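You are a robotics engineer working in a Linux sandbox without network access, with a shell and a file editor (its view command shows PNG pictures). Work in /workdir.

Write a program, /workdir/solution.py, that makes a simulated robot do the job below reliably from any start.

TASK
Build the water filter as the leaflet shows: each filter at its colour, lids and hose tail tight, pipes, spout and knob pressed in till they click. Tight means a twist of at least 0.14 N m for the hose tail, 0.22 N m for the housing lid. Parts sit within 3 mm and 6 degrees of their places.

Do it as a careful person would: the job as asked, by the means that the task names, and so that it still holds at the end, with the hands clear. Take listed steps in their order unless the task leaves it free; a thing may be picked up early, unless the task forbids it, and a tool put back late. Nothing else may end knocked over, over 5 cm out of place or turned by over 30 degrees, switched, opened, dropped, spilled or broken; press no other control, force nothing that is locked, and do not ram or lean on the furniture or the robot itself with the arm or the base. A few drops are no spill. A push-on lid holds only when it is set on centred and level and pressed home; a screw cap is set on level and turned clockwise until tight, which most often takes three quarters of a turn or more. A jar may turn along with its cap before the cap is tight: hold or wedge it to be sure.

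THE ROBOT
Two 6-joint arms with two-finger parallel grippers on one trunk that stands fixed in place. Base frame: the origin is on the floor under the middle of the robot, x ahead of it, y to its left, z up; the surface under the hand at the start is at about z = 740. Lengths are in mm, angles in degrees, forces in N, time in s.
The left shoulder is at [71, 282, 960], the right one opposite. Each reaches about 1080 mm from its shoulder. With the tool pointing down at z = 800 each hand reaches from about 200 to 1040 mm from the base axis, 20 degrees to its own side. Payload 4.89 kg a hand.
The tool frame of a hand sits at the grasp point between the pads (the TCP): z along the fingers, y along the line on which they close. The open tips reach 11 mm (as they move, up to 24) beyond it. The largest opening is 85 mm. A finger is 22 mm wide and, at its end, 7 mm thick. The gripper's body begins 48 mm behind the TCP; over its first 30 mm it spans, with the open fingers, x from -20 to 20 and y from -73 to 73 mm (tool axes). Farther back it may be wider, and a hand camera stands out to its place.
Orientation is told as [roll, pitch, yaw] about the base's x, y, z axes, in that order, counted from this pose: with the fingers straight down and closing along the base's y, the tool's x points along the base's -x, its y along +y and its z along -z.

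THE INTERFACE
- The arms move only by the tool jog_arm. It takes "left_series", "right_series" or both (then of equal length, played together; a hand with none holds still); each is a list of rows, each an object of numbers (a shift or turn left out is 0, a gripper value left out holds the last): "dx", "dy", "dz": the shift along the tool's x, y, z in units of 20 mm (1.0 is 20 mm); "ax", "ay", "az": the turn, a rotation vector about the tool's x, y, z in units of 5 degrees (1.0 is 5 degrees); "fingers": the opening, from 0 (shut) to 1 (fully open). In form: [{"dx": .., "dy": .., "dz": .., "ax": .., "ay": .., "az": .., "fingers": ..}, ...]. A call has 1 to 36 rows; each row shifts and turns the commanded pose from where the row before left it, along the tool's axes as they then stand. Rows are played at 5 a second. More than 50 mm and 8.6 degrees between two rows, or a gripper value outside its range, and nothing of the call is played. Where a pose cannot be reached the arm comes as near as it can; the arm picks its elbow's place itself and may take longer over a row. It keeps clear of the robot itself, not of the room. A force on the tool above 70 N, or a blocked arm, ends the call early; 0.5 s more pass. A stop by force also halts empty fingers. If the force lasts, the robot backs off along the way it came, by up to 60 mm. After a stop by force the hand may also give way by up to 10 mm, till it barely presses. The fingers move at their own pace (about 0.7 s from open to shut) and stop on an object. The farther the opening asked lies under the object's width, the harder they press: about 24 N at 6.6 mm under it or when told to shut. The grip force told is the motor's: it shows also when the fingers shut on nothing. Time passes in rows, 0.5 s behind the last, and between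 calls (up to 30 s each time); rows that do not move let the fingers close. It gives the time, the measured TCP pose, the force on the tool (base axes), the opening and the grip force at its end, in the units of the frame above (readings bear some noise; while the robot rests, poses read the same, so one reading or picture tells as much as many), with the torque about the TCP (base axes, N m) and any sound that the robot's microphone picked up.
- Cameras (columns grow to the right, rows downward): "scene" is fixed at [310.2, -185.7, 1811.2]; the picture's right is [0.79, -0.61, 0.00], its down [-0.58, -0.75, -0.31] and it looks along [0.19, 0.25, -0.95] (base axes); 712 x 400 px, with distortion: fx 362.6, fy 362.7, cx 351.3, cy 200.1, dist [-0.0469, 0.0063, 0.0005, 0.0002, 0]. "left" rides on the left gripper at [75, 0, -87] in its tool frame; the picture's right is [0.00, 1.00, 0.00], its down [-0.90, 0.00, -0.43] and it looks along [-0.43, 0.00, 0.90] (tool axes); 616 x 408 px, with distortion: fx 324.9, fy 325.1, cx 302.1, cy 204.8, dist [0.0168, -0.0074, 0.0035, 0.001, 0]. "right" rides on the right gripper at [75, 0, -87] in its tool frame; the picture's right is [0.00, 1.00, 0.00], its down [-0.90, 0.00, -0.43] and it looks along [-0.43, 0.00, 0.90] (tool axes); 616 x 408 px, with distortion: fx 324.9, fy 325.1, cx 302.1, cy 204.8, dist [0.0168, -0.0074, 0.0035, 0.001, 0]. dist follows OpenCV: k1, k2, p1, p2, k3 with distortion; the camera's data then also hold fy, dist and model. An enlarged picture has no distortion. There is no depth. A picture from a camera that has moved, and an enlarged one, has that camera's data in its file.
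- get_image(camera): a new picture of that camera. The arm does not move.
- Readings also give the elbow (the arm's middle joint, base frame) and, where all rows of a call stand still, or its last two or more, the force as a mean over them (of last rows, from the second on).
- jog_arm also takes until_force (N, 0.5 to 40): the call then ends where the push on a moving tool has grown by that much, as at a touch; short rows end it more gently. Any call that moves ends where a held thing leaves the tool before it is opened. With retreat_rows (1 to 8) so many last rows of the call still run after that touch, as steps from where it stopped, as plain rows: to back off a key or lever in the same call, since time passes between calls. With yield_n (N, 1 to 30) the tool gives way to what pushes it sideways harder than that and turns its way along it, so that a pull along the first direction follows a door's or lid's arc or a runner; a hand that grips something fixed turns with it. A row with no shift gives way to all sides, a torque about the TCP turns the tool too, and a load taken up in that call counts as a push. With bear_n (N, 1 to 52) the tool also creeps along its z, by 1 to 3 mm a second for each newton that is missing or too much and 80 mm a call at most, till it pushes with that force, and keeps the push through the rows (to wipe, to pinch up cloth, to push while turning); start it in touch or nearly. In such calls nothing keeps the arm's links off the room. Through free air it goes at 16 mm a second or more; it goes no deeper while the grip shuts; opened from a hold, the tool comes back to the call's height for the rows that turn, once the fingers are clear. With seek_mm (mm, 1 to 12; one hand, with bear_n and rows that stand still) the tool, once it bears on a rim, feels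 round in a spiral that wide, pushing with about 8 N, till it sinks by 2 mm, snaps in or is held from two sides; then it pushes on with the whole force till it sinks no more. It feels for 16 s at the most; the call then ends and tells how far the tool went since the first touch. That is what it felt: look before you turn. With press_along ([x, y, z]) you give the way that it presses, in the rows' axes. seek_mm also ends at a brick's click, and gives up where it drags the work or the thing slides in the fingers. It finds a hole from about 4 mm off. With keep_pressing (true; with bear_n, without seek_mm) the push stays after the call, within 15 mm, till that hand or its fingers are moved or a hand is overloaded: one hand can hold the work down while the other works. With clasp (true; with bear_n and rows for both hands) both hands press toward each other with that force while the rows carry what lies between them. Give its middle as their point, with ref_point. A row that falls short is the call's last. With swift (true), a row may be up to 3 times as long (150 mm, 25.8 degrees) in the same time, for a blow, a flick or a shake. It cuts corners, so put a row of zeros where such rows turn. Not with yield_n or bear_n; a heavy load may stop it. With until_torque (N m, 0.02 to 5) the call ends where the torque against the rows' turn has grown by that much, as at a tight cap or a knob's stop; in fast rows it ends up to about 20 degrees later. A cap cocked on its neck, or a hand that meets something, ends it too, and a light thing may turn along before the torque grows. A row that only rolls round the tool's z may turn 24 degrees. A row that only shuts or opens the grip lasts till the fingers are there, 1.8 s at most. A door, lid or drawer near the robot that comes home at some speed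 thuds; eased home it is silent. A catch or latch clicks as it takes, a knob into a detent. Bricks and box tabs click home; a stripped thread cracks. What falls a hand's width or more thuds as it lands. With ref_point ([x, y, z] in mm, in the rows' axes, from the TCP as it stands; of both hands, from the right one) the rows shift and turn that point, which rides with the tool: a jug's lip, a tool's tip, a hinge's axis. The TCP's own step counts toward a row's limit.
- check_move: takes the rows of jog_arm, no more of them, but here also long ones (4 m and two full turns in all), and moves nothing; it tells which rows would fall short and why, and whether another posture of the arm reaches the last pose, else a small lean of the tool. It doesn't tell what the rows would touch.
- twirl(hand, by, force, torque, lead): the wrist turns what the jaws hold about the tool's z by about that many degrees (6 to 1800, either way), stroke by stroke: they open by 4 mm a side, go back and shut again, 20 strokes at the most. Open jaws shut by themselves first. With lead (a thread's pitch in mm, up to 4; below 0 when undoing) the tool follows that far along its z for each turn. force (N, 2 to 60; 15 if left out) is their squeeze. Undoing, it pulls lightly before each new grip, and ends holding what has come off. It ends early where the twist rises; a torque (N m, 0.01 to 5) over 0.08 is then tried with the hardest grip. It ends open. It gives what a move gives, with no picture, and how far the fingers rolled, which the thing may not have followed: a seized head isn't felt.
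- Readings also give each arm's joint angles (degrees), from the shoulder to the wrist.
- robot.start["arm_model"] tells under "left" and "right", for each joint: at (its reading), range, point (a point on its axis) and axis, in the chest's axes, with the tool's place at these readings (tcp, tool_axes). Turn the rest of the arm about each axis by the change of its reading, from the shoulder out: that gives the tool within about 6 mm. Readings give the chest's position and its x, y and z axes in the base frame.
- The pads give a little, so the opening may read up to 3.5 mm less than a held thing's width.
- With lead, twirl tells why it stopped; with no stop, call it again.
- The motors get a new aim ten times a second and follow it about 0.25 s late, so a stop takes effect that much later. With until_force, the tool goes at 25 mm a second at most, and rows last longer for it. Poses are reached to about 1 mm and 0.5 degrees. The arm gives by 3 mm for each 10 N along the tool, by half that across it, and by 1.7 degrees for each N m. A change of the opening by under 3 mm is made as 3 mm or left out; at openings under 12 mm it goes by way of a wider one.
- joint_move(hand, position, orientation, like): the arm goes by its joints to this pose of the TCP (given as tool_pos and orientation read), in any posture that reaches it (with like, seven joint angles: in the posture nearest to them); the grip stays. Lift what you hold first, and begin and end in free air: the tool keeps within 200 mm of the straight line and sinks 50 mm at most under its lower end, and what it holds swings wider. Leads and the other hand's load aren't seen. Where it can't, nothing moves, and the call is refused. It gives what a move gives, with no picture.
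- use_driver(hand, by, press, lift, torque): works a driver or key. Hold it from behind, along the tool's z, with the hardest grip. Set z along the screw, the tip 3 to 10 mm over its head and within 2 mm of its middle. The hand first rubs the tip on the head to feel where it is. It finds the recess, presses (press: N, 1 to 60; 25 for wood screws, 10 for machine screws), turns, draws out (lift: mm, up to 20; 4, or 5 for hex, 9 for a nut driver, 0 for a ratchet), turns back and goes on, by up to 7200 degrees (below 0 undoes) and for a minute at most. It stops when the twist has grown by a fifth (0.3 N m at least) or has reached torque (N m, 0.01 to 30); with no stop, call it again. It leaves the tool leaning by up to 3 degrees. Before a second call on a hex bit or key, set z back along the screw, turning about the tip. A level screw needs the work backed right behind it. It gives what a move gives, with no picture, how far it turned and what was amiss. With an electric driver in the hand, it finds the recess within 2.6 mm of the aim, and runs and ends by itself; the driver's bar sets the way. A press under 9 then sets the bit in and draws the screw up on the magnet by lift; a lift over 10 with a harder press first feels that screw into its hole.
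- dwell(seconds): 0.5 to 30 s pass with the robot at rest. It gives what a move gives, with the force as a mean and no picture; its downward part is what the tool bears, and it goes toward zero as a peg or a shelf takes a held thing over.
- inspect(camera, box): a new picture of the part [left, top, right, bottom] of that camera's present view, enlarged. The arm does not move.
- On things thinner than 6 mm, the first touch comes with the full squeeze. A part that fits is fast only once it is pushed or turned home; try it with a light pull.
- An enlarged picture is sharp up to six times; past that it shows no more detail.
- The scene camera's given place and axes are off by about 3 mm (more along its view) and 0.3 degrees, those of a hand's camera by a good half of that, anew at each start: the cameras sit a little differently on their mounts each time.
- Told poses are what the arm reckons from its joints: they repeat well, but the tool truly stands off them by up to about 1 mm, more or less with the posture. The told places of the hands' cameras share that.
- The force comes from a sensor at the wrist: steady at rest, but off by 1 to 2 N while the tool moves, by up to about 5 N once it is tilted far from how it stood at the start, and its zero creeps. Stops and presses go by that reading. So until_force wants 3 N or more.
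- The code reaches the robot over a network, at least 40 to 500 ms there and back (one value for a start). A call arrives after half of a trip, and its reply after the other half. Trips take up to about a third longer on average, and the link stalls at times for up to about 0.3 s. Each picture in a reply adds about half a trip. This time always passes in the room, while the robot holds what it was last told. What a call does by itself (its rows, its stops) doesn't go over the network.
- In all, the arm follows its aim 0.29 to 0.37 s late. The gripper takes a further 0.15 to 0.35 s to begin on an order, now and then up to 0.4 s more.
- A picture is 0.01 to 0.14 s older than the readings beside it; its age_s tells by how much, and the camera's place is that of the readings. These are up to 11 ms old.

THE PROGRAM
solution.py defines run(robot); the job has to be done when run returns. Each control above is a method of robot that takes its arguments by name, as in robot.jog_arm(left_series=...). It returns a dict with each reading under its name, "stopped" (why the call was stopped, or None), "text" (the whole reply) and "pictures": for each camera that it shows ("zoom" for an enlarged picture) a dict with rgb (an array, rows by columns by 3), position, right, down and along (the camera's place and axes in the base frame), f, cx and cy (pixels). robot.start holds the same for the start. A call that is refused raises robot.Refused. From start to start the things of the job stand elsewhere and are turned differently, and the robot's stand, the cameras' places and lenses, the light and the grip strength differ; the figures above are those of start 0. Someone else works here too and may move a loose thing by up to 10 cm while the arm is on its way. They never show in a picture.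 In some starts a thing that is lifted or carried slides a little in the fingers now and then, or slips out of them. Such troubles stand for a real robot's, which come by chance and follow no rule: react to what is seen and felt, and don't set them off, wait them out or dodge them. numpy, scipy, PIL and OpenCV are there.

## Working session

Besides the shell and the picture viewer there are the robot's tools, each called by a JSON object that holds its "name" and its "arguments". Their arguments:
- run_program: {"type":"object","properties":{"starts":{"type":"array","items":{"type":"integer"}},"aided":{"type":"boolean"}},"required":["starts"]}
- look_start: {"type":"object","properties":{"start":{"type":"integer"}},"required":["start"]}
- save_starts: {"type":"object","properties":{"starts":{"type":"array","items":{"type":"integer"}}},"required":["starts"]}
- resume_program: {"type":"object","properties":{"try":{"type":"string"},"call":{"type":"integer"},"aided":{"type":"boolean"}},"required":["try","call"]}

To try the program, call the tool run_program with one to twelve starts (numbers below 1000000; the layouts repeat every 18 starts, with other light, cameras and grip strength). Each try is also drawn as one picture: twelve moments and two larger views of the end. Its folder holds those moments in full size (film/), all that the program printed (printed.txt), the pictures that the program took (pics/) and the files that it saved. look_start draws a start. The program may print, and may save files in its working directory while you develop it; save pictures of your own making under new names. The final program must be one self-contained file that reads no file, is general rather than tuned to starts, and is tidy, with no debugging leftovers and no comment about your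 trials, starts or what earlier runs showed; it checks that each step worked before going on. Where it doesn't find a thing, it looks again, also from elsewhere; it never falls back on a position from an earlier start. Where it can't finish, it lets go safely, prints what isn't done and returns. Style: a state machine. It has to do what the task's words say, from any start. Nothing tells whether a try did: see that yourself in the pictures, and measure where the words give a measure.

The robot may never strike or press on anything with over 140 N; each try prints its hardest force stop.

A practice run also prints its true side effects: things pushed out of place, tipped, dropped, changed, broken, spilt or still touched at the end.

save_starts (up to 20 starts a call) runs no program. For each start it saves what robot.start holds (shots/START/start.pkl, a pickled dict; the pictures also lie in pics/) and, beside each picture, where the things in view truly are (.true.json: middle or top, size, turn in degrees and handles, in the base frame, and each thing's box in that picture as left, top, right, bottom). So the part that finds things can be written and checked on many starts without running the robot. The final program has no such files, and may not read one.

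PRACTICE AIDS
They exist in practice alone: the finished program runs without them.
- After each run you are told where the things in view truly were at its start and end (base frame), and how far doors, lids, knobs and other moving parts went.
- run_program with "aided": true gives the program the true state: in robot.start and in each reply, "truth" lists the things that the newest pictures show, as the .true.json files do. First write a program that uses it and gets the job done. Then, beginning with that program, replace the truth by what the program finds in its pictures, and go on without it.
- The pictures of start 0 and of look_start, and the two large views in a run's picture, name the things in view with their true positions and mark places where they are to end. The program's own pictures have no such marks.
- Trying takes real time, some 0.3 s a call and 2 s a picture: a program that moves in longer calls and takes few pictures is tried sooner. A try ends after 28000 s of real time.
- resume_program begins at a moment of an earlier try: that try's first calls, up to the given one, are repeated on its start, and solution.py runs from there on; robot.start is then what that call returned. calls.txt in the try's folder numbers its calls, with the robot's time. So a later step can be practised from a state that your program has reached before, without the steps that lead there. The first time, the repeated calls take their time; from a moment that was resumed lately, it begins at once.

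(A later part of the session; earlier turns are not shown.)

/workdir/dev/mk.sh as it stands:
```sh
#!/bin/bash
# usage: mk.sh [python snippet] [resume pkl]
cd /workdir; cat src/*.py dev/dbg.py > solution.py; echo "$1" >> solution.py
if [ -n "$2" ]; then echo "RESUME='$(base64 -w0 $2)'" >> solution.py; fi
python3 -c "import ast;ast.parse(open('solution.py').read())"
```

```bash
cd /workdir && cat src/k_job.py; cat dev/dbg.py dev/drop.py dev/sum.py
```

```text
# ---------------------------------------------------------------- the job

SEARCH_POSES = [(0, (505, 0, 1143)), (0, (600, 200, 1143)), (1, (505, -200, 1143)), (1, (400, 0, 1143))]
LOOKOUTS = [(0, 0, 60), (0, -165, 150), (0, 20, 400), (0, -165, 430), (1, -165, -130), (1, -40, -300), (1, -165, -370)]
CLOSER_LOOKS = [(-90, -130), (-90, 130), (50, 0), (-170, 0)]       # round the place of a mishap
LOOKOUT_HEIGHT = 316
PATIENCE = 16           # moves and troubles that one step may take


def distance(a, b):
    return np.linalg.norm(a.p - b.p)


def angle_between(a, b):
    return np.linalg.norm(swing(a.z, b.z))


class Job:
    """The state machine. Each state is a method that returns the next state."""

    def __init__(self, robot):
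        self.robot = robot
        self.hands = [Hand(robot, 'left'), Hand(robot, 'right')]
        self.bench = Bench(self.hands)
        self.hand, self.move = self.hands[0], None
        self.surveys, self.attempts, self.tries = 0, 0, 0
        self.doubted, self.found, self.mishap, self.finished = None, None, None, False

    def run(self):
        state = self.find_base
        while state:
            state = self.advance(state)

    def advance(self, state):
        try:
            following = state()
        except (Trouble, self.robot.Refused) as trouble:
            print(f'Trouble: {trouble}.')
            self.attempts += 1
            following = self.recover
        if self.finished:
            return None
        return self.finish if self.attempts > PATIENCE else following

    @property
    def step(self):
        return next((step for step in self.bench.steps if not step.done), None)

    def use(self, hand):
        """Sends the other hand home."""
        for other in self.hands:
            if other is not hand:
                self.park(other)
        self.hand = hand
        return hand

    def park(self, hand):
        if distance(hand.pose, hand.home) > 10:
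            hand.travel(self.bench.room(hand), hand.home)

    # ---- looking

    def find_base(self):
        for hand in self.hands:
            hand.open(85)
            hand.move(hand.pose.at_height(max(hand.pose.p[2], 1080)), 46)
        for index, point in SEARCH_POSES:
            hand, other = self.hands[index], self.hands[1 - index]
            other.move(other.home, 46)
            hand.move(tool_pose(point), 46)
            picture = hand.picture()
            hand.mount = find_mount([picture, self.robot.start['pictures'][hand.side]])[0]
            view = hand.view(picture)
            base, share = spot_base(view, 774)
            if share > 0.7:
                self.bench.base, hand.white = base, base_white(view, base)
                self.bench.steps = leaflet_steps(read_labels(hand.view(picture), base))
                return self.survey
        print('The base of the filter was not found.')
        return self.finish

    def lookouts(self):
        """The hands and their poses from which to look over the bench, a little elsewhere each time."""
        shift = 35 * bearing(140 * self.surveys) * (self.surveys > 0) + EZ * LOOKOUT_HEIGHT
        spots = list(LOOKOUTS)
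        if self.mishap:
            x, y, _ = self.bench.base.inv()(self.mishap.middle)
            spots += [(int(y + dy < 0), x + dx, y + dy) for dx, dy in CLOSER_LOOKS]
        spots.sort(key=lambda spot: (self.hands[spot[0]] is not self.hand, abs(spot[2])))
        return [(self.hands[index], tool_pose(self.bench.base(vec(x, y, 0) + shift))) for index, x, y in spots]

    def survey(self):
        bench, shots = self.bench, []
        for hand, goal in self.lookouts():
            if hand.route(bench.room(hand), hand.home, goal, 85):
                self.use(hand).open(85)
                hand.travel(bench.room(hand), goal)
                shots.append((hand, hand.picture(), hand.pose))
        if not self.surveys:
            for hand in self.hands:
                own = [shot[1:] for shot in shots if shot[0] is hand]
                hand.mount = find_mount([picture for picture, _ in own])[0]
            hand.white = base_white(hand.view(*own[0]), bench.base)
        self.surveys += 1
        views = [hand.view(picture, tool) for hand, picture, tool in shots]
        built = [body for part in bench.parts(bench.loose) for body in part.bodies]
        base, share = fit([view.without(built) for view in views], BASE_OUTLINE, bench.base,
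                          (5, 5, 3, 0, 0, 2), (5, 3, 2, 1.5))
        if share > 0.5:
            bench.base = base
        bench.loose = find_parts(views, bench.base, bench.steps, self.mishap and self.mishap.kind)
        return self.plan

    def gauge(self, view):
        """Measures how the held part sits in the fingers."""
        hand = self.hand
        kind, held = hand.load.kind, hand.held
        pads = hand.pose((0, 0, tip_reach(hand.width) - 6))
        if self.move.by_leg:
            pose, share = fit([view], kind.outline + kind.in_hand[:1], held.pose, (1.5, 0.3, 2, 0.7, 3, 5),
                              (9, 6, 4, 2.5, 1.5, 1), held.pose * upright(kind.neck, self.move.spin))
        elif kind in TUBES:
            pose, share = fit([view], kind.in_hand, held.pose, (0.5, 0.3, 2.5, 0.4, 2, 0), (9, 6, 4, 2.5, 1.5, 1),
                              Pose(pads, held.pose.R), masked=False, swell=0)
        else:
            sigma = (2, 2, 2, 5, 5, 0) if kind is SEAL else (0.5, 0.2, 3, 0.3, 0.02 * kind.size, 0.3)
            pose, share = fit([view], kind.in_hand, held.pose, sigma, (6, 4, 2.5, 1.5, 1), Pose(pads, hand.pose.R))
        if share > 0.4:
            hand.load = Part(kind, hand.pose.inv() * pose)
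        return share

    def find_seat(self, view):
        """Measures the base afresh, with the camera that also sees the held part."""
        bench, goal = self.bench, self.move.goal
        view = view.without([body for part in bench.parts() + [self.hand.held] for body in part.bodies])
        frame = Pose((*goal.p[:2], bench.base.p[2]))
        base, share = fit([view], BASE_OUTLINE, bench.base, (2, 2, 0.3, 0, 0, 0.5), (4, 2.5, 1.5, 1), frame)
        if share > 0.4:
            self.move.goal, bench.base = base * bench.base.inv() * goal, base
        return share

    # ---- taking a part

    def plan(self):
        if not self.step:
            return self.finish
        self.attempts += 1
        self.move, self.tries = self.bench.next_move(self.step), 0
        return self.approach if self.move else self.dislodge

    def dislodge(self):
        """Drags a part that the fingers can't get round into the open."""
        kind = self.step.kind
        parts = sorted((part for part in self.bench.loose if part.kind is kind), key=self.bench.in_the_way)
        way = parts and self.bench.drag(parts[-1])
        if not way:
            raise Trouble(f'no {kind.name} is in sight and in reach')
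        hand, tool, shift = way
        self.mishap = parts[-1]
        self.use(hand).shut()
        hand.travel(self.bench.room(hand), tool.raised(30))
        if hand.feel(tool.raised(-10), 3):
            hand.follow(hand.between(hand.pose, hand.pose.moved(shift), 3), bear_n=3)
        hand.move(tool.moved(shift).raised(STANDOFF))
        return self.survey

    def approach(self):
        move, bench = self.move, self.bench
        hand, part = self.use(move.hand), move.part
        hand.open(move.opening)
        hand.travel(bench.room(hand), (part.pose * move.grasp).backed(STANDOFF))
        if part.kind in TUBES:
            return self.grasp
        pose, score = sight(hand.view(), bench.base, part)
        if score < 0.7:
            if self.doubted and np.linalg.norm(self.doubted.middle - part.middle) < 6:
                return self.grasp
            self.doubted = part
            raise Trouble(f'the {part.kind.name} is not where it was')
        shift, part.pose = distance(pose, part.pose), pose
        return self.plan if shift > 6 else self.grasp

    def grasp(self):
        hand, move = self.hand, self.move
        kind, tool = move.part.kind, move.part.pose * move.grasp
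        self.bench.failed.append((hand, tool))
        hand.move(tool.backed(STANDOFF - 15))
        if hand.feel(tool.backed(5 * move.gropes), 6, 5):
            raise Trouble(f'the fingers met something on their way to the {kind.name}')
        if move.gropes:
            hand.feel(tool.raised(-3), 4, 1.5)
        hand.shut()
        if not max(move.width - 5, move.width / 2) < hand.opening < move.width + 3:
            raise Trouble(f'the {kind.name} was missed')
        self.bench.failed.pop()
        self.bench.loose.remove(move.part)
        error = hand.pose.inv() * tool
        along_pads = Pose(error.p * (1, 0, 1), rot(rotvec(error.R) * EY))
        hand.load, hand.width = Part(kind, along_pads * move.grasp.inv()), hand.opening
        hand.move(hand.pose.raised(kind.lift), 10)
        if kind not in TUBES or move.by_leg:
            self.gauge(hand.view())
        return self.carry

    # ---- putting it in place

    def bring(self, pose):
        """The tool's pose that brings the held part to a pose."""
        return pose * self.hand.load.pose.inv()

    def gap(self):
        return self.hand.held.pose.p[2] - self.move.goal.p[2]

    def carry(self):
        self.hand.travel(self.bench.room(self.hand), self.bring(self.move.lookout))
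        return self.aim

    def aim(self):
        hand, move = self.hand, self.move
        for _ in range(0 if move.undoing and move.part.kind in TUBES else 3):
            view = hand.view()
            self.gauge(view)
            if move.step or move.racks:
                self.find_seat(view)
            if distance(hand.held.pose, move.lookout) < 3:
                break
            hand.move(self.bring(move.lookout), 5)
        if move.lookout.p[2] > move.hover.p[2]:
            hand.move(self.bring(move.hover.at_height(move.lookout.p[2])), 15)
        hand.move(self.bring(move.hover), 12)
        return self.lower

    def lower(self):
        hand, move = self.hand, self.move
        kind = move.part.kind
        hand.heard = ''
        hand.feel(self.bring(move.goal.raised(move.drop or -4)), 5)
        allowed = move.drop + (kind.proud if move.step else 4)
        if self.gap() > allowed and (move.step or move.racks):
            hand.jog(STILL, bear_n=8, seek_mm=4, press_along=(hand.pose.R.T @ -EZ).tolist())
            if self.gap() > allowed:
                return self.retry
        if move.step and kind.clicks:
            return self.press
        if move.step and kind.torque:
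            return self.screw
        return self.release

    def retry(self):
        """Lifts a part that did not go in, to aim it again."""
        hand, move = self.hand, self.move
        hand.move(hand.pose.raised(max(move.lookout.p[2] - hand.held.pose.p[2], 5)), 10)
        self.tries += 1
        if self.tries > 2:
            raise Trouble(f'the {move.part.kind.name} does not go in')
        hand.move(self.bring(move.lookout), 15)
        return self.aim

    def press(self):
        hand = self.hand
        for force in (20, 28, 36):
            if 'snap' in hand.heard or 'click' in hand.heard:
                return self.release
            hand.feel(hand.pose.raised(-3 - 0.65 * force), force, 1.5)
        return self.release if 'snap' in hand.heard or 'click' in hand.heard else self.retry

    def screw(self):
        hand, move = self.hand, self.move
        kind, gap = move.part.kind, self.gap()
        square = Pose(move.goal.p + EZ * gap) * kind.grasp(lean_and_yaw(hand.pose.R)[1], 0)[0]
        if angle_between(hand.pose, square) > 2 or distance(hand.pose, square) > 3:
            hand.open(move.opening)
            hand.move(square, 5)
            hand.shut()
        hand.load = None
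        hand.jog(STILL, bear_n=8)
        hand.jog([{'az': 2.0}] * 12, bear_n=8, until_torque=kind.torque)
        for _ in range(4):
            hand.read(self.robot.twirl(hand=hand.side, by=480, force=25, torque=kind.torque, lead=kind.lead))
            if 'torque asked' in hand.stopped:
                hand.tare = hand.force
                return self.release
        raise Trouble(f'the {kind.name} does not get tight')

    def release(self):
        hand, move = self.hand, self.move
        hand.relax()
        hand.open(move.opening)
        hand.move(hand.pose.backed(STANDOFF), 15)
        if move.step:
            return self.check
        self.bench.loose.append(Part(move.part.kind, move.goal))
        if move.undoing or move.by_leg and not move.racks:
            self.mishap = self.bench.loose[-1]
            return self.survey
        return self.plan

    def check(self):
        """Looks whether the part sits in its place."""
        move = self.move
        kind = move.part.kind
        if kind not in TUBES:
            self.found, share = seated(self.hand.view(), kind, move.goal)
            if share < kind.contrast:
                raise Trouble(f'the {kind.name} is not seen in its place')
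            if kind is SEAL and self.found.p[2] - move.goal.p[2] > 4.3 and self.tries < 5:
                return self.tamp
            if kind is not SEAL and self.found.p[2] - move.goal.p[2] > 3:
                print(f'The {kind.name} stands too high; setting it in again.')
                self.bench.loose.append(Part(kind, self.found))
                return self.plan
        move.step.done, self.attempts, self.mishap = True, 0, None
        return self.plan

    def tamp(self):
        """Wipes the high side of a seal off the housing's rim with one finger, and pushes it down the neck."""
        hand, move = self.hand, self.move
        self.tries += 1
        out = -unit(self.found.z * (1, 1, 0))
        tools = [tool_pose(move.goal.p + EZ * (tip_reach(54) + 24) - 5 * out, heading(out) + turn) for turn in (90, -90)]
        above = min(filter(hand.arm.solve, tools), key=lambda tool: abs(hand.arm.solve(tool)[0]))
        hand.open(54)
        hand.move(above.raised(12))
        hand.feel(above.raised(-22), 4, 2)
        hand.follow(hand.between(hand.pose, hand.pose.moved(3.5 * out), 0.5), bear_n=5)
        hand.feel(hand.pose.at_height(above.p[2] - 22), 8)
        hand.open(60)
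        hand.move(above.raised(STANDOFF - 22), 15)
        return self.check

    # ---- when something goes wrong, and at the end

    def recover(self):
        """Puts a held part back where it came from, or lets go and draws back; then looks again."""
        hand, move = self.hand, self.move
        if move:
            self.mishap = Part(move.part.kind, hand.pose * move.grasp.inv())
        if hand.load and not move.undoing:
            self.move, self.tries = move.undone(), 0
            return self.carry
        self.let_go()
        return self.survey

    def let_go(self):
        hand = self.hand
        if hand.load:
            hand.feel(hand.pose.raised(self.bench.base.p[2] + TABLE - hand.held.pose(hand.load.kind.skin)[:, 2].min()), 5, 5)
        hand.open(min(hand.opening + 14, 85))
        if self.bench.base and hand.pose.p[2] < self.bench.base.p[2] + 200:
            hand.move(hand.pose.backed(STANDOFF), 15)

    def finish(self):
        self.finished = True
        if self.step:
            self.let_go()
        for hand in self.hands:
            self.park(hand)
        return None


def run(robot):
    job = Job(robot)
    job.run()
    for step in job.bench.steps:
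        if not step.done:
            print(f'Not done: {step.kind.name}.')


# ================= development wrapper
import pickle, os, base64, io, traceback
LOG = open('log.txt', 'w')
def log(*a): print(*a, file=LOG, flush=True)
r1 = lambda v: np.round(np.array(v, float), 1).tolist()
KINDS = {k.name: k for k in (*FILTERS, LID, KNOB, TAIL, SEAL, CUP, HOUSING, PIPE, SPOUT)}
TN = {'housing': 'filter housing', 'lid': 'housing lid', 'knob': 'flow knob', 'seal': 'housing seal'}
class Proxy:
    def __init__(s, robot, n=0): s.r, s.start, s.Refused, s.n, s.truth, s.job = robot, robot.start, robot.Refused, n, [], None
    def __getattr__(s, name):
        def call(**kw):
            try: rep = getattr(s.r, name)(**kw)
            except s.Refused as e: log('  REFUSED', name, e); raise
            s.n += 1
            if rep.get('truth'): s.truth = rep['truth']
            if name in ('get_image', 'inspect'):
                h = [h for h in s.job.hands if h.side == kw['camera']][0]
                pic = list(rep['pictures'].values())[0]
                pickle.dump(dict(pic=pic, tool=(h.pose.p, h.pose.R), mount=(h.mount.p, h.mount.R), white=h.white, opening=h.opening, truth=rep.get('truth'),
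                                 job=dumps(s.job), state=s.job.now), open(f'v{s.n:03d}.pkl', 'wb'))
                log(f'  {s.n} {name} {h.side}')
            elif 'left_tool_pos' in rep:
                h = kw.get('hand') or ('left' if 'left_series' in kw else 'right')
                o = {k: v for k, v in kw.items() if 'series' not in k and k != 'hand'}
                ex = {k: v for k, v in rep.items() if not k.startswith(('left', 'right', 'chest')) and k not in ('text', 'time', 'pictures', 'truth', 'stopped')}
                log(f"  {s.n} t{rep['time']} {h[0]} {name if name != 'jog_arm' else len(kw[h + '_series'])} {o or ''}", rep[h + '_tool_pos'], rep[h + '_orientation'], 'F', rep[h + '_wrist_force'], 'M', rep[h + '_moment'],
                    'op', rep[h + '_opening'], rep[h + '_finger_force'] or '', (rep['stopped'] or '').replace('the force on the tool changed by as much as was asked', 'TOUCH').split('; the commanded')[0].replace('stopped in ', '').replace(f' ({h} hand)', ''), ex or '')
            return rep
        return call
class Pk(pickle.Pickler):
    def persistent_id(s, o):
        if isinstance(o, Kind): return ('kind', o.name)
        if isinstance(o, Proxy): return ('robot', 0)
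        if isinstance(o, type) and o.__name__ in ('Pose', 'Hand', 'Job', 'Bench', 'Part', 'Step', 'Move', 'Kinematics'): return ('class', o.__name__)
def dumps(o):
    f = io.BytesIO(); Pk(f, 2).dump(o); return f.getvalue()
def loads(b, robot=None):
    class Up(pickle.Unpickler):
        def persistent_load(s, k): return KINDS[k[1]] if k[0] == 'kind' else robot if k[0] == 'robot' else globals()[k[1]]
    return Up(io.BytesIO(b)).load()
def versus(job, part):
    tt = [t for t in job.robot.truth if t['name'] == TN.get(part.kind.name, part.kind.name)]
    if not tt: return ''
    t = min(tt, key=lambda t: np.linalg.norm(part.middle - t['centre']))
    return f"err {r1(part.middle - t['centre'])} tilt {part.pose.tilt:.1f}/{t.get('tilt')}"
def spy(name, after):
    f = getattr(Job, name, None)
    if f:
        def g(self, *a, **k):
            before = (self.hand.load, self.bench.base); r = f(self, *a, **k); log('   ', name, *after(self, r, *before)); return r
        g.__name__ = name; setattr(Job, name, g)
def rel(a, b): d = b.inv() * a; return f'{r1(d.p)} {r1(rotvec(d.R))}'
spy('gauge', lambda j, r, load, base: (np.round(r, 2), 'vs nominal', rel(j.hand.load.pose, j.move.grasp.inv()), versus(j, j.hand.held)))
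spy('find_seat', lambda j, r, load, base: (np.round(r, 2), rel(j.bench.base, base), r1(j.bench.base.p), round(j.bench.base.yaw, 2)))
_sight = sight
def sight(view, base, part, *a):
    pose, score = _sight(view, base, part, *a); log(f'    sight {score:.2f}', rel(pose, part.pose), versus(JOB, Part(part.kind, pose))); return pose, score
_seated = seated
def seated(view, kind, seat):
    pose, share = _seated(view, kind, seat)
    log(f'    check {share:.2f}', r1(pose.p - seat.p), round(pose.tilt, 1), versus(JOB, Part(kind, pose)), '| goal', versus(JOB, Part(kind, seat))); return pose, share
_advance = Job.advance
def advance(self, state):
    self.now = state.__name__; m = self.move
    extra = ''
    if self.now == 'approach': extra = f'{m.part.kind.name} {m.hand.side} spin {m.spin} lean {m.lean} cost {m.cost:.1f} drop {m.drop} {"seat" if m.step else "aside"} from {r1(m.part.middle)} to {r1(m.goal.p)}'
    if self.hand.load and m: extra = f'gap {self.gap():.1f} off {r1((self.hand.held.pose.p - m.goal.p)[:2])}'
    log(f'[{self.robot.n}] {self.now.upper()} {extra}')
    pickle.dump((self.robot.n, self.now, dumps(self)), open(f's{self.robot.n:03d}_{self.now}.pkl', 'wb'))
    nxt = _advance(self, state)
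    if self.now == 'survey':
        log('    base', r1(self.bench.base.p), round(self.bench.base.yaw, 2), [(p.kind.name[:4], *np.round(self.bench.base.inv()(p.middle)[:2]).astype(int).tolist(), round(p.pose.tilt)) for p in self.bench.loose])
    if STOP and STOP(self, nxt): return None
    return nxt
Job.advance = advance
Job.step = property(lambda j: next((s for k, s in enumerate(j.bench.steps) if not s.done and (ONLY is None or k in ONLY)), None))
_print = print
def print(*a, **k):
    if 'file' not in k: log('!!', *a)
    _print(*a, **k)
ONLY = RESUME = STOP = None
def run(robot):
    global JOB
    if RESUME:
        n, now, b = pickle.loads(base64.b64decode(RESUME)); proxy = Proxy(robot, n); JOB = proxy.job = loads(b, proxy)
        state = getattr(JOB, now)
        while state: state = JOB.advance(state)
    else:
        proxy = Proxy(robot); JOB = proxy.job = Job(proxy); JOB.run()
    print('undone', [k for k, s in enumerate(JOB.bench.steps) if not s.done])
import random
def carry(self):
    hand = self.hand
    rng = random.Random(SEED * 100 + self.robot.n)
    real = hand.follow
    def part_way(poses, **o):
        k = rng.randint(1, len(poses))
        if rng.random() < 0.25: poses = poses + [self.bring(self.move.hover.at_height(self.move.lookout.p[2]))]; k = len(poses)
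        real(poses[:k])
    hand.follow = part_way
    try: hand.travel(self.bench.room(hand), self.bring(self.move.lookout))
    except Trouble: pass
    del hand.follow
    log('    DROP at', r1(self.bench.base.inv()(hand.pose.p)))
    at = self.bench.base.inv()(hand.pose.p)
    hand.open(85); self.robot.dwell(seconds=1)
    hand.move(hand.pose.at_height(1090))
    for x, y, yaw in ((-40, -130, 0), (-40, 130, 0), (110, 0, 0), (-110, 0, 0), (40, -120, 45), (40, 120, -45)):
        goal = tool_pose(self.bench.base(vec(x, y + at[1], 316)), yaw)
        if hand.arm.solve(goal):
            try: hand.travel(self.bench.room(hand), goal); hand.picture()
            except Trouble as t: log(t)
    self.move.step.done = True
    return self.plan
Job.carry = carry
import sys,glob,re
# one line per move
for d in sorted(glob.glob(f'/workdir/runs/{sys.argv[1]}*')):
    print('==',d[-12:]); line=''
    for l in open(d+'/log.txt'):
        l=l.rstrip()
        if 'APPROACH' in l:
            print(line) if line else 0
            m=re.match(r'(\[\d+\]) APPROACH (.*) (left|right) spin (\S+) lean (\S+) cost (\S+) drop \S+ (\S+)',l); line=f"{m[1]} {m[2][:4]} {m[3][0]}{m[5]}{'~' if m[7]=='aside' else ''}"
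        elif l.startswith('!!'): line+=' '+l[:60]
        elif l.startswith('    sight'): line+=' S'+l.split()[1]
        elif l.startswith('    gauge'):
            m=re.match(r'\s+gauge (\S+) vs nominal \[(.*?)\] \[(.*?)\]',l); a=m[2].split(', '); b=m[3].split(', '); line+=f' G{m[1]}({a[0]},{a[2]},{b[1]})'
        elif l.startswith('    find_seat'): line+=' B'+l.split()[1]
        elif re.match(r'\[\d+\] (PRESS|SCREW|RELEASE) gap',l): line+=' '+l.split()[1][0]+l.split()[3]
        elif 'seek_mm' in l: line+=' SEEK'
        elif l.startswith('    check'):
            m=re.match(r'\s+check (\S+) \[(.*?)\] (\S+)',l); line+=f" C{m[1]}({m[2].replace(' ','')},t{m[3]})"
        if "'heard'" in l: line+=' <'+re.search(r"'heard': ([^}]*)",l)[1][:30]+'>'
    print(line)
```

```bash
cd /workdir && cat dev/dv.py; ls dev runs | head -120; cat dev/t3.py
```

```text
exec(open('/workdir/dev/lib.py').read())
import io,time
KINDS = {k.name: k for k in (*FILTERS, LID, KNOB, TAIL, SEAL, CUP, HOUSING, PIPE, SPOUT)}
TN = {'housing': 'filter housing', 'lid': 'housing lid', 'knob': 'flow knob', 'seal': 'housing seal'}
def loads(b, robot=None):
    class Up(pickle.Unpickler):
        def persistent_load(s, k): return KINDS[k[1]] if k[0] == 'kind' else robot if k[0] == 'robot' else globals()[k[1]]
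    return Up(io.BytesIO(b)).load()
def rundir(r): return glob.glob(f'/workdir/runs/{r}*')[0]
def getv(r,n):
    d=load(f'{rundir(r)}/v{n:03d}') if isinstance(n,int) else load(n)
    v=View(d['pic'],Pose(*d['tool']),Pose(*d['mount']),d['opening'],d['white']); v.job=loads(d['job']); v.truth=d['truth']; v.state=d['state']; return v
def allv(r): return [(int(f[-7:-4]),getv(r,f)) for f in sorted(glob.glob(f'{rundir(r)}/v*.pkl'))]
def crop(v,items,size=None,px=400,gain=1.25):
    """items: [(pose, features, colour)]"""
    pts=np.vstack([v.project(p(f.edges(p.inv()(v.camera.p))[0])) for p,fs,c in items[:1] for f in fs])
    c=(pts.min(0)+pts.max(0))/2; half=size/2 if size else np.ptp(pts,axis=0).max()*0.62+6; k=px/2/half
    M=np.array([[k,0,px/2-k*c[0]],[0,k,px/2-k*c[1]]]); im=cv2.warpAffine(v.rgb,M,(px,px),flags=cv2.INTER_CUBIC)*gain
    for p,fs,col in items:
        if col is None: continue
        for f in fs:
            q=f.edges(p.inv()(v.camera.p))[0]
            if len(q):
                for u in v.project(p(q))@M[:,:2].T+M[:,2]:
                    x,y=int(round(u[0])),int(round(u[1]))
                    if 0<=x<px-1 and 0<=y<px-1: im[y:y+2,x:x+2]=col
    return np.ascontiguousarray(im[::-1,::-1])
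def tag(im,t): cv2.putText(im,str(t),(4,16),0,.5,(255,255,0),1); return im
CY,MG=(0,255,255),(255,0,255)
dev:
all0.png
all1.png
base.py
c1.py
cal0.json
dbg.py
drop.py
ds.py
dv.py
e1.py
e2.py
e3.py
fallen.py
k.py
lay.py
lib.py
m1.py
m2.py
m3.py
m4.py
m5.py
m6.py
m7.py
m8.py
mk.sh
mont.py
p1.py
p10.py
p11.py
p12.py
p13.py
p14.py
p2.py
p3.py
p4.py
p5.py
p6.py
p7.py
p8.py
p9.py
p9b.py
p9c.py
rand0.txt
s1.py
s2.py
s3.py
s4.py
s5.py
s6.py
sum.py
t1.py
t10.py
t11.py
t2.py
t3.py
t4.py
t5.py
t6.py
t7.py
t8.py
t9.py
v.png
v1.png
x_hand.py
x_ops.py

runs:
002_start0
003_start0
004_start0
005_start0
006_start0
007_start0
008_start0
009_start0
010_start0
010_start18
010_start36
011_start19
012_start116
012_start135
012_start155
012_start175
012_start196
012_start20
012_start39
012_start58
012_start77
012_start96
013_start201
013_start216
013_start218
014_start216
015_start201
015_start218
015_start223
016_start218
017_start235
017_start237
017_start243
017_start245
017_start248
017_start250
018_start243
019_start237
020_start237
exec(open('/workdir/dev/ds.py').read().rsplit("if __name__",1)[0])
class Rb: start=pickle.load(open('/workdir/shots/0/start.pkl','rb'))
def getloose(d):
    V,B,T,r=getds(d); f=d+'/loose.pk'; KS=FILTERS+[LID,KNOB,TAIL,SEAL,CUP,HOUSING]
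    if not os.path.exists(f):
        fixed=[B(label(y,-2)) for y in STATIONS]+[B(drum((7,0),(7,13),centre=c)) for c in (STUD,SHAFT)]
        vs=[v.without(fixed) for v in V.values()]; F=[]
        for i,k in enumerate(KS):
            for p,s in spot(vs,B,k,3 if k in (LID,SEAL,HOUSING) else 1):
                F.append((i,p.p,p.R)); vs=[v.without([p(b) for b in k.bodies]) for v in vs]
        pickle.dump(F,open(f,'wb'))
    L=[Part(KS[i],Pose(p,R)) for i,p,R in pickle.load(open(f,'rb'))]
    L+=[Part(SPOUT if i==3 else PIPE,B*Pose((*h,-21))) for i,h in enumerate(RACK_HOLES)]
    return B,L
def simulate(B,L,tag=''):
    hands=[Hand(Rb,'left'),Hand(Rb,'right')]
    for h in hands: h.pose=h.home
    b=Bench(hands); b.base=B; b.loose=L; b.steps=leaflet_steps(FILTERS); out=[]; t0=time.time()
    for st in b.steps:
        for n in range(6):
            t=time.time(); m=b.next_move(st)
            if not m: out.append(f'NONE[{st.kind.name}]'); break
            h=m.hand
            for o in hands:
                if o is not h and o.pose is not o.home:
                    if not o.route(b.room(o),o.pose,o.home,60): out.append('NOPARK')
                    o.pose=o.home
            if not h.route(b.room(h),h.pose,(m.part.pose*m.grasp).backed(STANDOFF),m.opening): out.append('NOWAY')
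            h.pose=(m.goal.raised(m.drop)*m.grasp).backed(STANDOFF)
            out.append(f"{'' if m.step else '~'}{m.part.kind.name.split()[0][:4]}:{h.side[0]}{m.lean if m.lean else ''}"+(f"c{m.cost:.0f}" if m.cost>6 else '')+(f"T{m.goal.tilt:.0f}" if m.goal.tilt>5 else '')+(f"({time.time()-t:.0f}s)" if time.time()-t>3 else ''))
            if m.step: b.loose.remove(m.part); break
            m.part.pose=m.goal
        st.done=True
    print(tag,B.p[:2].round(),f'{time.time()-t0:.0f}s',*out,flush=True)
if __name__=='__main__':
    for d in RUNS:
        if len(sys.argv)>1 and not any(d.endswith('start'+a) for a in sys.argv[1:]): continue
        simulate(*getloose(d),d[-8:])
```

```bash
cd /workdir && dev/mk.sh ""
```

```text
(no output)
```

{"name": "run_program", "arguments": {"starts": [262,275,279], "aided": true}}

```text
start 262: the program ran to its end; ended at 1099 s after 470 calls; force stops 0; side effects: none; picture: runs/021_start262/film.png
truly, at the start (base frame, mm): drip cup middle [463.0, -121.0, 763.0], turned 92.0 degrees; filter housing middle [741.0, 227.0, 802.0], turned 2.0 degrees; sediment filter middle [554.0, 155.0, 798.0], turned 80.0 degrees; housing seal middle [481.0, 85.0, 761.0], turned -90.0 degrees; filter housing middle [552.0, 403.0, 766.0], turned -143.0 degrees; carbon filter middle [497.0, 172.0, 798.0], turned -90.0 degrees; housing seal middle [466.0, -268.0, 761.0], turned -90.0 degrees; filter housing middle [411.0, 187.0, 802.0], turned -105.0 degrees; mineral filter middle [647.0, 146.0, 798.0], turned 175.0 degrees; housing seal middle [466.0, -352.0, 761.0], turned -90.0 degrees; hose tail middle [538.0, 68.0, 763.0], turned -12.0 degrees; flow knob middle [478.0, -61.0, 760.0], turned -35.0 degrees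; housing lid middle [562.0, -345.0, 768.0], turned -143.0 degrees; link pipe middle [661.0, -321.0, 835.0], turned -90.0 degrees; housing lid middle [561.0, -430.0, 768.0], turned -90.0 degrees; link pipe middle [661.0, -367.0, 835.0], turned -90.0 degrees
truly, at the end (base frame, mm): drip cup middle [608.0, -230.0, 773.0], turned 62.0 degrees; filter housing middle [631.0, 5.0, 812.0], turned 1.0 degrees; sediment filter middle [630.0, 4.0, 826.0], turned 69.0 degrees; housing seal middle [630.0, 5.0, 852.0], turned -117.0 degrees; filter housing middle [631.0, -165.0, 812.0], turned -179.0 degrees; carbon filter middle [632.0, -80.0, 826.0], turned -109.0 degrees; filter housing middle [631.0, -80.0, 812.0], turned -89.0 degrees; mineral filter middle [630.0, -165.0, 826.0], turned 163.0 degrees; housing seal middle [631.0, -80.0, 852.0], turned -71.0 degrees; hose tail middle [673.0, 62.0, 792.0], turned -147.0 degrees; flow knob middle [599.0, 62.0, 785.0], turned -7.0 degrees; housing lid middle [631.0, 5.0, 871.0], turned -92.0 degrees; link pipe middle [654.0, 5.0, 842.0], turned -90.0 degrees; housing lid middle [631.0, -165.0, 871.0], turned -89.0 degrees; link pipe middle [654.0, -80.0, 842.0], turned -90.0 degrees; housing lid middle [631.0, -80.0, 871.0], turned 68.0 degrees
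Trouble: the knob was missed.
Trouble: the housing slipped out of the fingers.
Trouble: the seal slipped out of the fingers.
undone []

start 275: the program ran to its end; ended at 985 s after 404 calls; force stops 0; side effects: none; picture: runs/021_start275/film.png
truly, at the start (base frame, mm): drip cup middle [446.0, -85.0, 763.0], turned -90.0 degrees; filter housing middle [667.0, 401.0, 802.0], turned -119.0 degrees; sediment filter middle [539.0, 272.0, 798.0], turned -90.0 degrees; housing seal middle [431.0, 185.0, 761.0], turned -90.0 degrees; filter housing middle [360.0, 172.0, 802.0], turned 1.0 degrees; carbon filter middle [447.0, 272.0, 798.0], turned -90.0 degrees; housing seal middle [416.0, -168.0, 761.0], turned -90.0 degrees; filter housing middle [389.0, 362.0, 802.0], turned 142.0 degrees; mineral filter middle [689.0, 141.0, 798.0], turned 171.0 degrees; housing seal middle [416.0, -252.0, 761.0], turned -90.0 degrees; hose tail middle [456.0, 31.0, 763.0], turned 75.0 degrees; flow knob middle [406.0, -11.0, 760.0], turned 86.0 degrees; housing lid middle [499.0, -243.0, 768.0], turned -68.0 degrees; link pipe middle [611.0, -221.0, 835.0], turned -90.0 degrees; housing lid middle [511.0, -330.0, 768.0], turned -90.0 degrees; link pipe middle [611.0, -267.0, 835.0], turned -90.0 degrees
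truly, at the end (base frame, mm): drip cup middle [558.0, -129.0, 773.0], turned -106.0 degrees; filter housing middle [581.0, 20.0, 812.0], turned -179.0 degrees; sediment filter middle [580.0, 105.0, 826.0], turned -103.0 degrees; housing seal middle [581.0, 105.0, 852.0], turned -107.0 degrees; filter housing middle [581.0, 105.0, 812.0], turned 1.0 degrees; carbon filter middle [580.0, 20.0, 826.0], turned -117.0 degrees; housing seal middle [581.0, 20.0, 852.0], turned -116.0 degrees; filter housing middle [581.0, -64.0, 812.0], turned 91.0 degrees; mineral filter middle [581.0, -66.0, 826.0], turned -176.0 degrees; housing seal middle [581.0, -65.0, 852.0], turned -115.0 degrees; hose tail middle [623.0, 162.0, 792.0], turned -122.0 degrees; flow knob middle [549.0, 162.0, 785.0], turned 101.0 degrees; housing lid middle [581.0, 105.0, 871.0], turned -48.0 degrees; link pipe middle [605.0, 105.0, 842.0], turned -90.0 degrees; housing lid middle [581.0, -64.0, 871.0], turned -90.0 degrees; link pipe middle [605.0, 20.0, 842.0], turned -90.0 degrees
Trouble: the hose tail was missed.
undone []

start 279: the program ran to its end; ended at 1018 s after 385 calls; force stops 0; side effects: none; picture: runs/021_start279/film.png
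truly, at the start (base frame, mm): drip cup middle [560.0, -93.0, 763.0], turned 159.0 degrees; filter housing middle [810.0, 509.0, 766.0], turned 7.0 degrees; sediment filter middle [723.0, 232.0, 798.0], turned 165.0 degrees; housing seal middle [581.0, 185.0, 761.0], turned -90.0 degrees; filter housing middle [693.0, 382.0, 802.0], turned 76.0 degrees; carbon filter middle [575.0, 276.0, 798.0], turned -137.0 degrees; housing seal middle [566.0, -168.0, 761.0], turned -90.0 degrees; filter housing middle [552.0, 379.0, 802.0], turned 8.0 degrees; mineral filter middle [817.0, 284.0, 798.0], turned -94.0 degrees; housing seal middle [566.0, -252.0, 761.0], turned -90.0 degrees; hose tail middle [613.0, 92.0, 763.0], turned -69.0 degrees; flow knob middle [596.0, 10.0, 760.0], turned -90.0 degrees; housing lid middle [661.0, -230.0, 768.0], turned -90.0 degrees; link pipe middle [761.0, -221.0, 835.0], turned -90.0 degrees; housing lid middle [657.0, -401.0, 765.0], turned 170.0 degrees; link pipe middle [761.0, -267.0, 835.0], turned -90.0 degrees
truly, at the end (base frame, mm): drip cup middle [707.0, -130.0, 773.0], turned 130.0 degrees; filter housing middle [731.0, -65.0, 812.0], turned -89.0 degrees; sediment filter middle [730.0, 105.0, 826.0], turned 154.0 degrees; housing seal middle [731.0, 105.0, 852.0], turned -105.0 degrees; filter housing middle [731.0, 20.0, 812.0], turned 1.0 degrees; carbon filter middle [730.0, 19.0, 826.0], turned -153.0 degrees; housing seal middle [730.0, 20.0, 852.0], turned -115.0 degrees; filter housing middle [731.0, 105.0, 812.0], turned 1.0 degrees; mineral filter middle [730.0, -65.0, 826.0], turned -122.0 degrees; housing seal middle [731.0, -65.0, 852.0], turned -115.0 degrees; hose tail middle [773.0, 162.0, 792.0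], turned -118.0 degrees; flow knob middle [699.0, 162.0, 785.0], turned -91.0 degrees; housing lid middle [731.0, 20.0, 871.0], turned -82.0 degrees; link pipe middle [754.0, 105.0, 842.0], turned -90.0 degrees; housing lid middle [731.0, -65.0, 871.0], turned -132.0 degrees; link pipe middle [754.0, 20.0, 842.0], turned -90.0 degrees
undone []
```

```bash
cd /workdir && python3 dev/sum.py 021
```

```text
== 021_start262
[20] drip r0 S1.37 G0.97(-0.6,0.5,-0.0) G0.45(-0.6,-1.2,-0.1) B0.98 R-1.1 C0.42(-0.0,-0.1,-1.7,t0.4)
[35] knob r0 S1.42 !! Trouble: the knob was missed.
[67] knob l0 S1.42 G0.9(-0.2,1.3,0.1) G0.9(-0.2,1.1,0.0) B1.0 P1.5 <'snap', 'stopped in row 8 (lef> R0.2 C1.00(-0.0,-0.2,0.7,t0.5)
[83] hose l-55~ S1.31 G0.78(-1.9,0.1,0.3) G0.82(-1.4,-0.2,0.4) R1.6
[97] hose l0 S1.26 G0.9(0.4,-0.5,-0.3) G0.82(0.4,-0.5,-0.0) B0.99 S4.3 C0.84(-0.0,0.0,-1.6,t0.5)
[114] hous l0 S1.18 G0.57(-0.1,0.5,0.3) G0.56(0.4,-0.8,-0.2) B1.0 G0.52(-0.1,-1.0,0.2) B1.0 R-0.0 C0.45(0.1,-0.0,0.8,t0.7)
[131] hous l0 S1.22 !! Trouble: the housing slipped out of the fingers.
[163] hous r0 S1.13 G0.77(-0.2,0.1,0.3) G0.52(-0.4,0.1,0.4) B0.97 R0.5 C0.38(-0.1,0.1,0.3,t0.3)
[178] hous l-55~ S0.89 G0.25(0.8,-0.2,-0.3) G0.2(0.8,-0.2,-0.3) R3.6
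[194] hous l0 S1.20 G0.89(-0.0,0.1,-0.0) G0.47(-0.7,0.1,0.5) B1.0 R0.2 C0.34(0.1,-0.1,0.3,t0.4)
[209] sedi l0 S1.30 G0.84(0.0,-0.1,-0.2) G0.94(0.1,-0.1,-0.2) B1.0 R7.5 C0.81(0.2,0.2,0.8,t0.6)
[224] carb l0 S1.41 G0.98(0.8,0.0,-0.4) G0.89(0.4,0.0,-0.2) B0.99 R7.4 C0.78(0.3,0.4,-0.7,t0.7)
[238] mine l0 S1.42 G0.97(1.5,0.3,-0.8) G0.87(1.3,0.3,-0.6) B0.98 R7.5 C0.68(-0.1,-0.1,-1.3,t0.5)
[252] seal l0 S1.43 G0.98(-0.5,0.8,0.3) G0.94(-0.7,0.9,0.4) B1.0 R25.6 C1.00(0.0,-0.4,7.8,t13.8) C0.99(-0.6,-0.1,1.8,t4.2)
[276] seal l0 S1.43 G1.0(-0.5,0.5,-0.1) !! Trouble: the seal slipped out of the fingers.
[313] seal r0 S1.42 G0.99(-0.6,2.5,-1.2) G0.98(-0.8,2.6,-0.0) B1.0 R26.2 C1.00(0.4,-0.3,8.6,t17.2) C1.00(-0.3,0.7,0.9,t2.3)
[337] seal r0 S1.42 G1.0(-0.7,3.2,-0.2) G1.0(-0.8,3.1,-0.2) B1.0 R26.3 C0.97(-1.2,-0.6,9.1,t17.3) C0.97(-0.8,1.3,0.7,t1.8)
[361] lid r0 S1.23 G0.9(0.5,0.6,-0.6) G0.84(0.7,0.4,-1.1) B1.0 S7.3 C0.83(-0.0,-0.0,-0.1,t0.4)
[379] lid r0 S1.25 G0.87(0.4,0.3,-0.7) G0.82(0.5,0.3,-0.7) B1.0 S7.1 C0.88(-0.1,0.0,-0.4,t0.4)
[396] lid r0 S1.20 G0.92(-1.1,-0.5,-0.4) G0.87(-1.0,-0.7,-1.0) B1.0 S7.0 C0.86(0.0,0.1,0.1,t0.7)
[413] link r-20 G0.89(1.1,-0.4,-0.6) B1.0 P-0.0 <'snap', 'stopped in row 10 (ri> R-1.2
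[427] link r-20 G0.98(0.0,-0.6,-0.6) B0.99 P0.1 <'snap', 'stopped in row 9 (rig> R-1.3
[441] link r-20 G0.91(2.0,0.8,-0.7) B0.99 P0.5 <'snap', 'stopped in row 8 (rig> R-0.8
[455] spou r-32 G0.86(1.6,-0.1,-0.5) B0.96 P-0.3 <'snap', 'stopped in row 8 (rig> R-1.3 !! undone []
== 021_start275
[20] drip r0 S1.39 G0.8(0.2,0.2,-0.1) G0.32(0.2,0.2,-0.1) B0.93 R0.8 C0.21(0.0,-0.1,0.6,t0.2)
[35] knob r0 S1.43 G0.94(-0.7,-0.7,0.2) G0.88(-0.6,-0.5,0.2) B1.0 P0.7 <'snap', 'stopped in row 9 (rig> R-0.4 C0.99(0.1,-0.0,-0.5,t0.2)
[51] hose r-45~ S1.24 G0.93(0.3,-0.3,-0.2) G0.77(0.4,-0.3,-0.3) R0.1
[65] mine r0~ S1.34 G0.97(0.2,-0.6,-0.5) G0.95(0.5,-0.8,-0.7) R0.9
[79] hose r0 S1.30 !! Trouble: the hose tail was missed.
[111] hose l0 S1.30 G0.85(0.3,0.2,-0.1) G0.83(0.3,0.0,0.1) B0.98 S3.9 C0.96(0.0,-0.3,-1.1,t0.8)
[129] hous l0 S1.25 G0.89(-0.3,-0.4,0.1) G0.52(-0.5,-0.2,0.2) B1.0 R-0.4 C0.38(-0.0,-0.1,-0.2,t0.5)
[144] hous l0 S0.91 G0.5(-1.4,-0.3,0.9) G0.34(-1.4,-0.3,0.9) B0.97 SEEK R-0.7 C0.33(0.0,-0.0,-0.3,t0.2)
[159] hous l0 S1.27 G0.87(0.3,-0.6,-0.3) G0.36(0.3,-0.6,-0.3) B0.98 R-0.2 C0.41(0.0,-0.0,-0.4,t0.3)
[173] sedi l0 S1.31 G0.96(0.7,-0.0,-0.5) G0.91(0.9,0.2,-0.6) B0.98 R7.3 C0.82(-0.2,-0.0,-0.0,t1.2)
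[188] carb l0 S1.41 G0.98(0.3,-0.2,-0.3) G0.9(-0.0,-0.1,-0.1) B0.99 R7.6 C0.88(0.2,0.2,-1.1,t0.2)
[202] mine l0 S1.41 G0.96(0.8,-0.5,-0.3) G0.89(0.4,-0.5,-0.0) B0.99 R7.3 C0.75(0.0,0.1,-1.2,t0.3)
[216] seal l0 S1.43 G1.0(-0.2,0.2,-0.0) G1.0(-0.5,0.4,0.2) B1.0 R25.4 C1.00(-0.3,-0.6,7.7,t15.3) C1.00(-0.9,0.0,1.7,t2.8)
[240] seal l0 S1.42 G1.0(-0.3,0.2,-0.6) G0.99(-0.6,0.7,-0.2) B1.0 R25.1 C1.00(0.2,-0.2,7.8,t13.7) C0.99(-1.0,-0.5,1.6,t2.8)
[264] seal l0 S1.43 G0.99(-0.3,0.5,-0.6) G0.96(-0.5,0.7,-0.8) B1.0 R25.0 C1.00(-0.3,0.0,7.0,t13.6) C0.99(-0.8,0.2,1.6,t2.6)
[288] lid l0 S1.24 G0.93(0.5,0.5,-1.2) G0.78(0.6,0.5,-1.5) B1.0 S6.2 C0.88(0.0,-0.2,0.3,t0.8)
[309] lid r0 S1.21 G0.79(-0.2,0.2,-0.7) G0.81(-0.1,0.3,-1.0) B0.96 S6.2 C0.82(0.2,-0.0,-1.3,t0.5)
[328] lid r0 S1.22 G0.86(-0.2,0.9,-1.2) G0.88(-0.1,0.9,-1.3) B0.97 S6.7 C0.87(0.0,0.3,-0.7,t0.7)
[345] link r-20 G0.76(-0.7,0.6,0.1) B1.0 P1.4 <'snap', 'stopped in row 10 (ri> R0.2
[359] link r-20 G0.89(0.8,-0.7,-0.4) B0.95 P0.1 <'snap', 'stopped in row 9 (rig> R-0.9
[372] link r-20 G0.96(-0.1,-0.2,-0.1) B0.94 P-0.3 <'snap', 'stopped in row 9 (rig> R-1.4
[387] spou r-32 G0.88(2.1,-0.8,-0.8) B0.92 G0.89(2.1,-1.0,-0.8) B0.98 P-0.7 <'snap', 'stopped in row 8 (rig> R-1.7 !! undone []
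== 021_start279
[20] drip r0 S1.40 G0.89(0.0,-0.4,-0.2) G0.51(-0.0,-1.5,0.0) B0.98 R-0.6 C0.47(-0.0,0.1,-2.2,t0.7)
[35] knob r0 S1.43 G0.83(-0.0,-0.0,0.2) G0.9(0.1,-0.1,0.2) B1.0 P0.8 <'snap', 'stopped in row 9 (rig> R-0.1 C0.98(-0.0,0.0,0.1,t0.6)
[51] hose r-45~ S1.08 G0.74(0.1,0.2,-0.2) G0.79(0.4,0.1,-0.2) R0.5
[65] hose l0 S1.31 G0.91(0.1,-1.2,0.1) G0.83(0.1,-1.2,0.3) B1.0 S3.9 C0.90(-0.1,-0.3,-1.3,t0.8)
[84] hous l0 S1.27 G0.89(-0.4,-1.3,0.4) G0.53(-0.6,-1.2,0.5) B1.0 R-0.6 C0.47(-0.0,0.1,-0.2,t0.7)
[99] hous l0 S1.20 G0.61(-0.6,0.6,0.3) G0.48(-0.4,-0.6,0.1) B0.98 R-0.3 C0.45(0.3,-0.0,1.1,t0.7)
[114] hous l-55~ S0.89 G0.22(0.1,-0.9,0.3) G0.2(0.1,-0.9,0.3) R1.7
[129] hous l0 S1.25 G0.87(-0.5,-1.0,0.1) G0.57(-0.8,-0.9,0.3) B1.0 R-0.0 C0.38(-0.0,-0.1,0.2,t0.5)
[144] sedi l0 S1.33 G0.91(0.0,1.0,-0.4) G0.9(-0.3,1.0,-0.2) B0.98 R8.8 C0.86(-0.1,0.2,0.6,t1.0)
[159] carb l0 S1.42 G0.98(0.4,0.5,-0.6) G0.86(-0.3,0.6,-0.1) B0.99 R8.2 C0.89(-0.0,-0.1,-1.0,t0.6)
[173] mine l0 S1.42 G0.98(1.8,-0.2,-0.8) G0.89(1.5,-0.3,-0.6) B0.99 R7.5 C0.71(-0.0,0.0,-1.8,t0.4)
[187] seal l0 S1.43 G0.99(-0.6,0.8,-0.1) G1.0(-0.7,0.9,0.0) B1.0 R25.5 C1.00(-0.3,-0.3,7.2,t16.3) C0.99(-1.2,-0.4,1.2,t3.1)
[211] seal l0 S1.43 G0.99(-0.5,0.7,-0.1) G0.95(-0.7,1.1,0.8) B1.0 R26.3 C0.99(0.0,0.1,7.6,t14.0) C0.99(-1.3,0.2,1.9,t2.7)
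[235] seal l0 S1.43 G1.0(-0.5,2.8,-1.2) G1.0(-0.7,2.9,-1.0) B1.0 R25.9 C1.00(-0.2,-0.1,7.1,t15.6) C0.97(-0.1,1.2,2.3,t3.3)
[259] lid l0 S1.22 G0.79(-0.1,0.3,-1.0) G0.72(-0.1,0.4,-1.3) B1.0 S7.2 C0.87(-0.0,-0.2,0.1,t0.9)
[277] lid l0 S1.21 G0.92(0.1,0.4,-1.1) G0.85(0.1,0.4,-1.2) B1.0 S6.9 C0.85(0.2,-0.1,0.3,t0.8)
[294] lid r-20~ S1.30 G0.75(0.2,-1.1,-0.1) G0.72(0.4,-1.2,-0.1) R1.5
[309] lid r0 S1.22 G0.87(-0.1,2.3,-0.8) G0.86(-0.1,2.1,-0.6) B0.99 S7.0 C0.89(-0.0,0.3,0.2,t0.7)
[326] link r-20 G0.89(0.8,-0.1,-0.6) B0.98 P-0.2 <'snap', 'stopped in row 11 (ri> R-1.3
[340] link r-20 G0.89(1.3,0.4,-0.6) B0.96 G0.89(1.2,0.5,-0.6) B0.95 P0.6 <'snap', 'stopped in row 8 (rig> R-0.7
[356] link r-20 G0.93(2.4,0.5,-0.6) B0.92 P-0.2 <'snap', 'stopped in row 10 (ri> R-1.2
[370] spou r-32 G0.91(0.9,0.2,-0.4) B0.88 P0.5 <'snap', 'stopped in row 9 (rig> R-0.5 !! undone []
```

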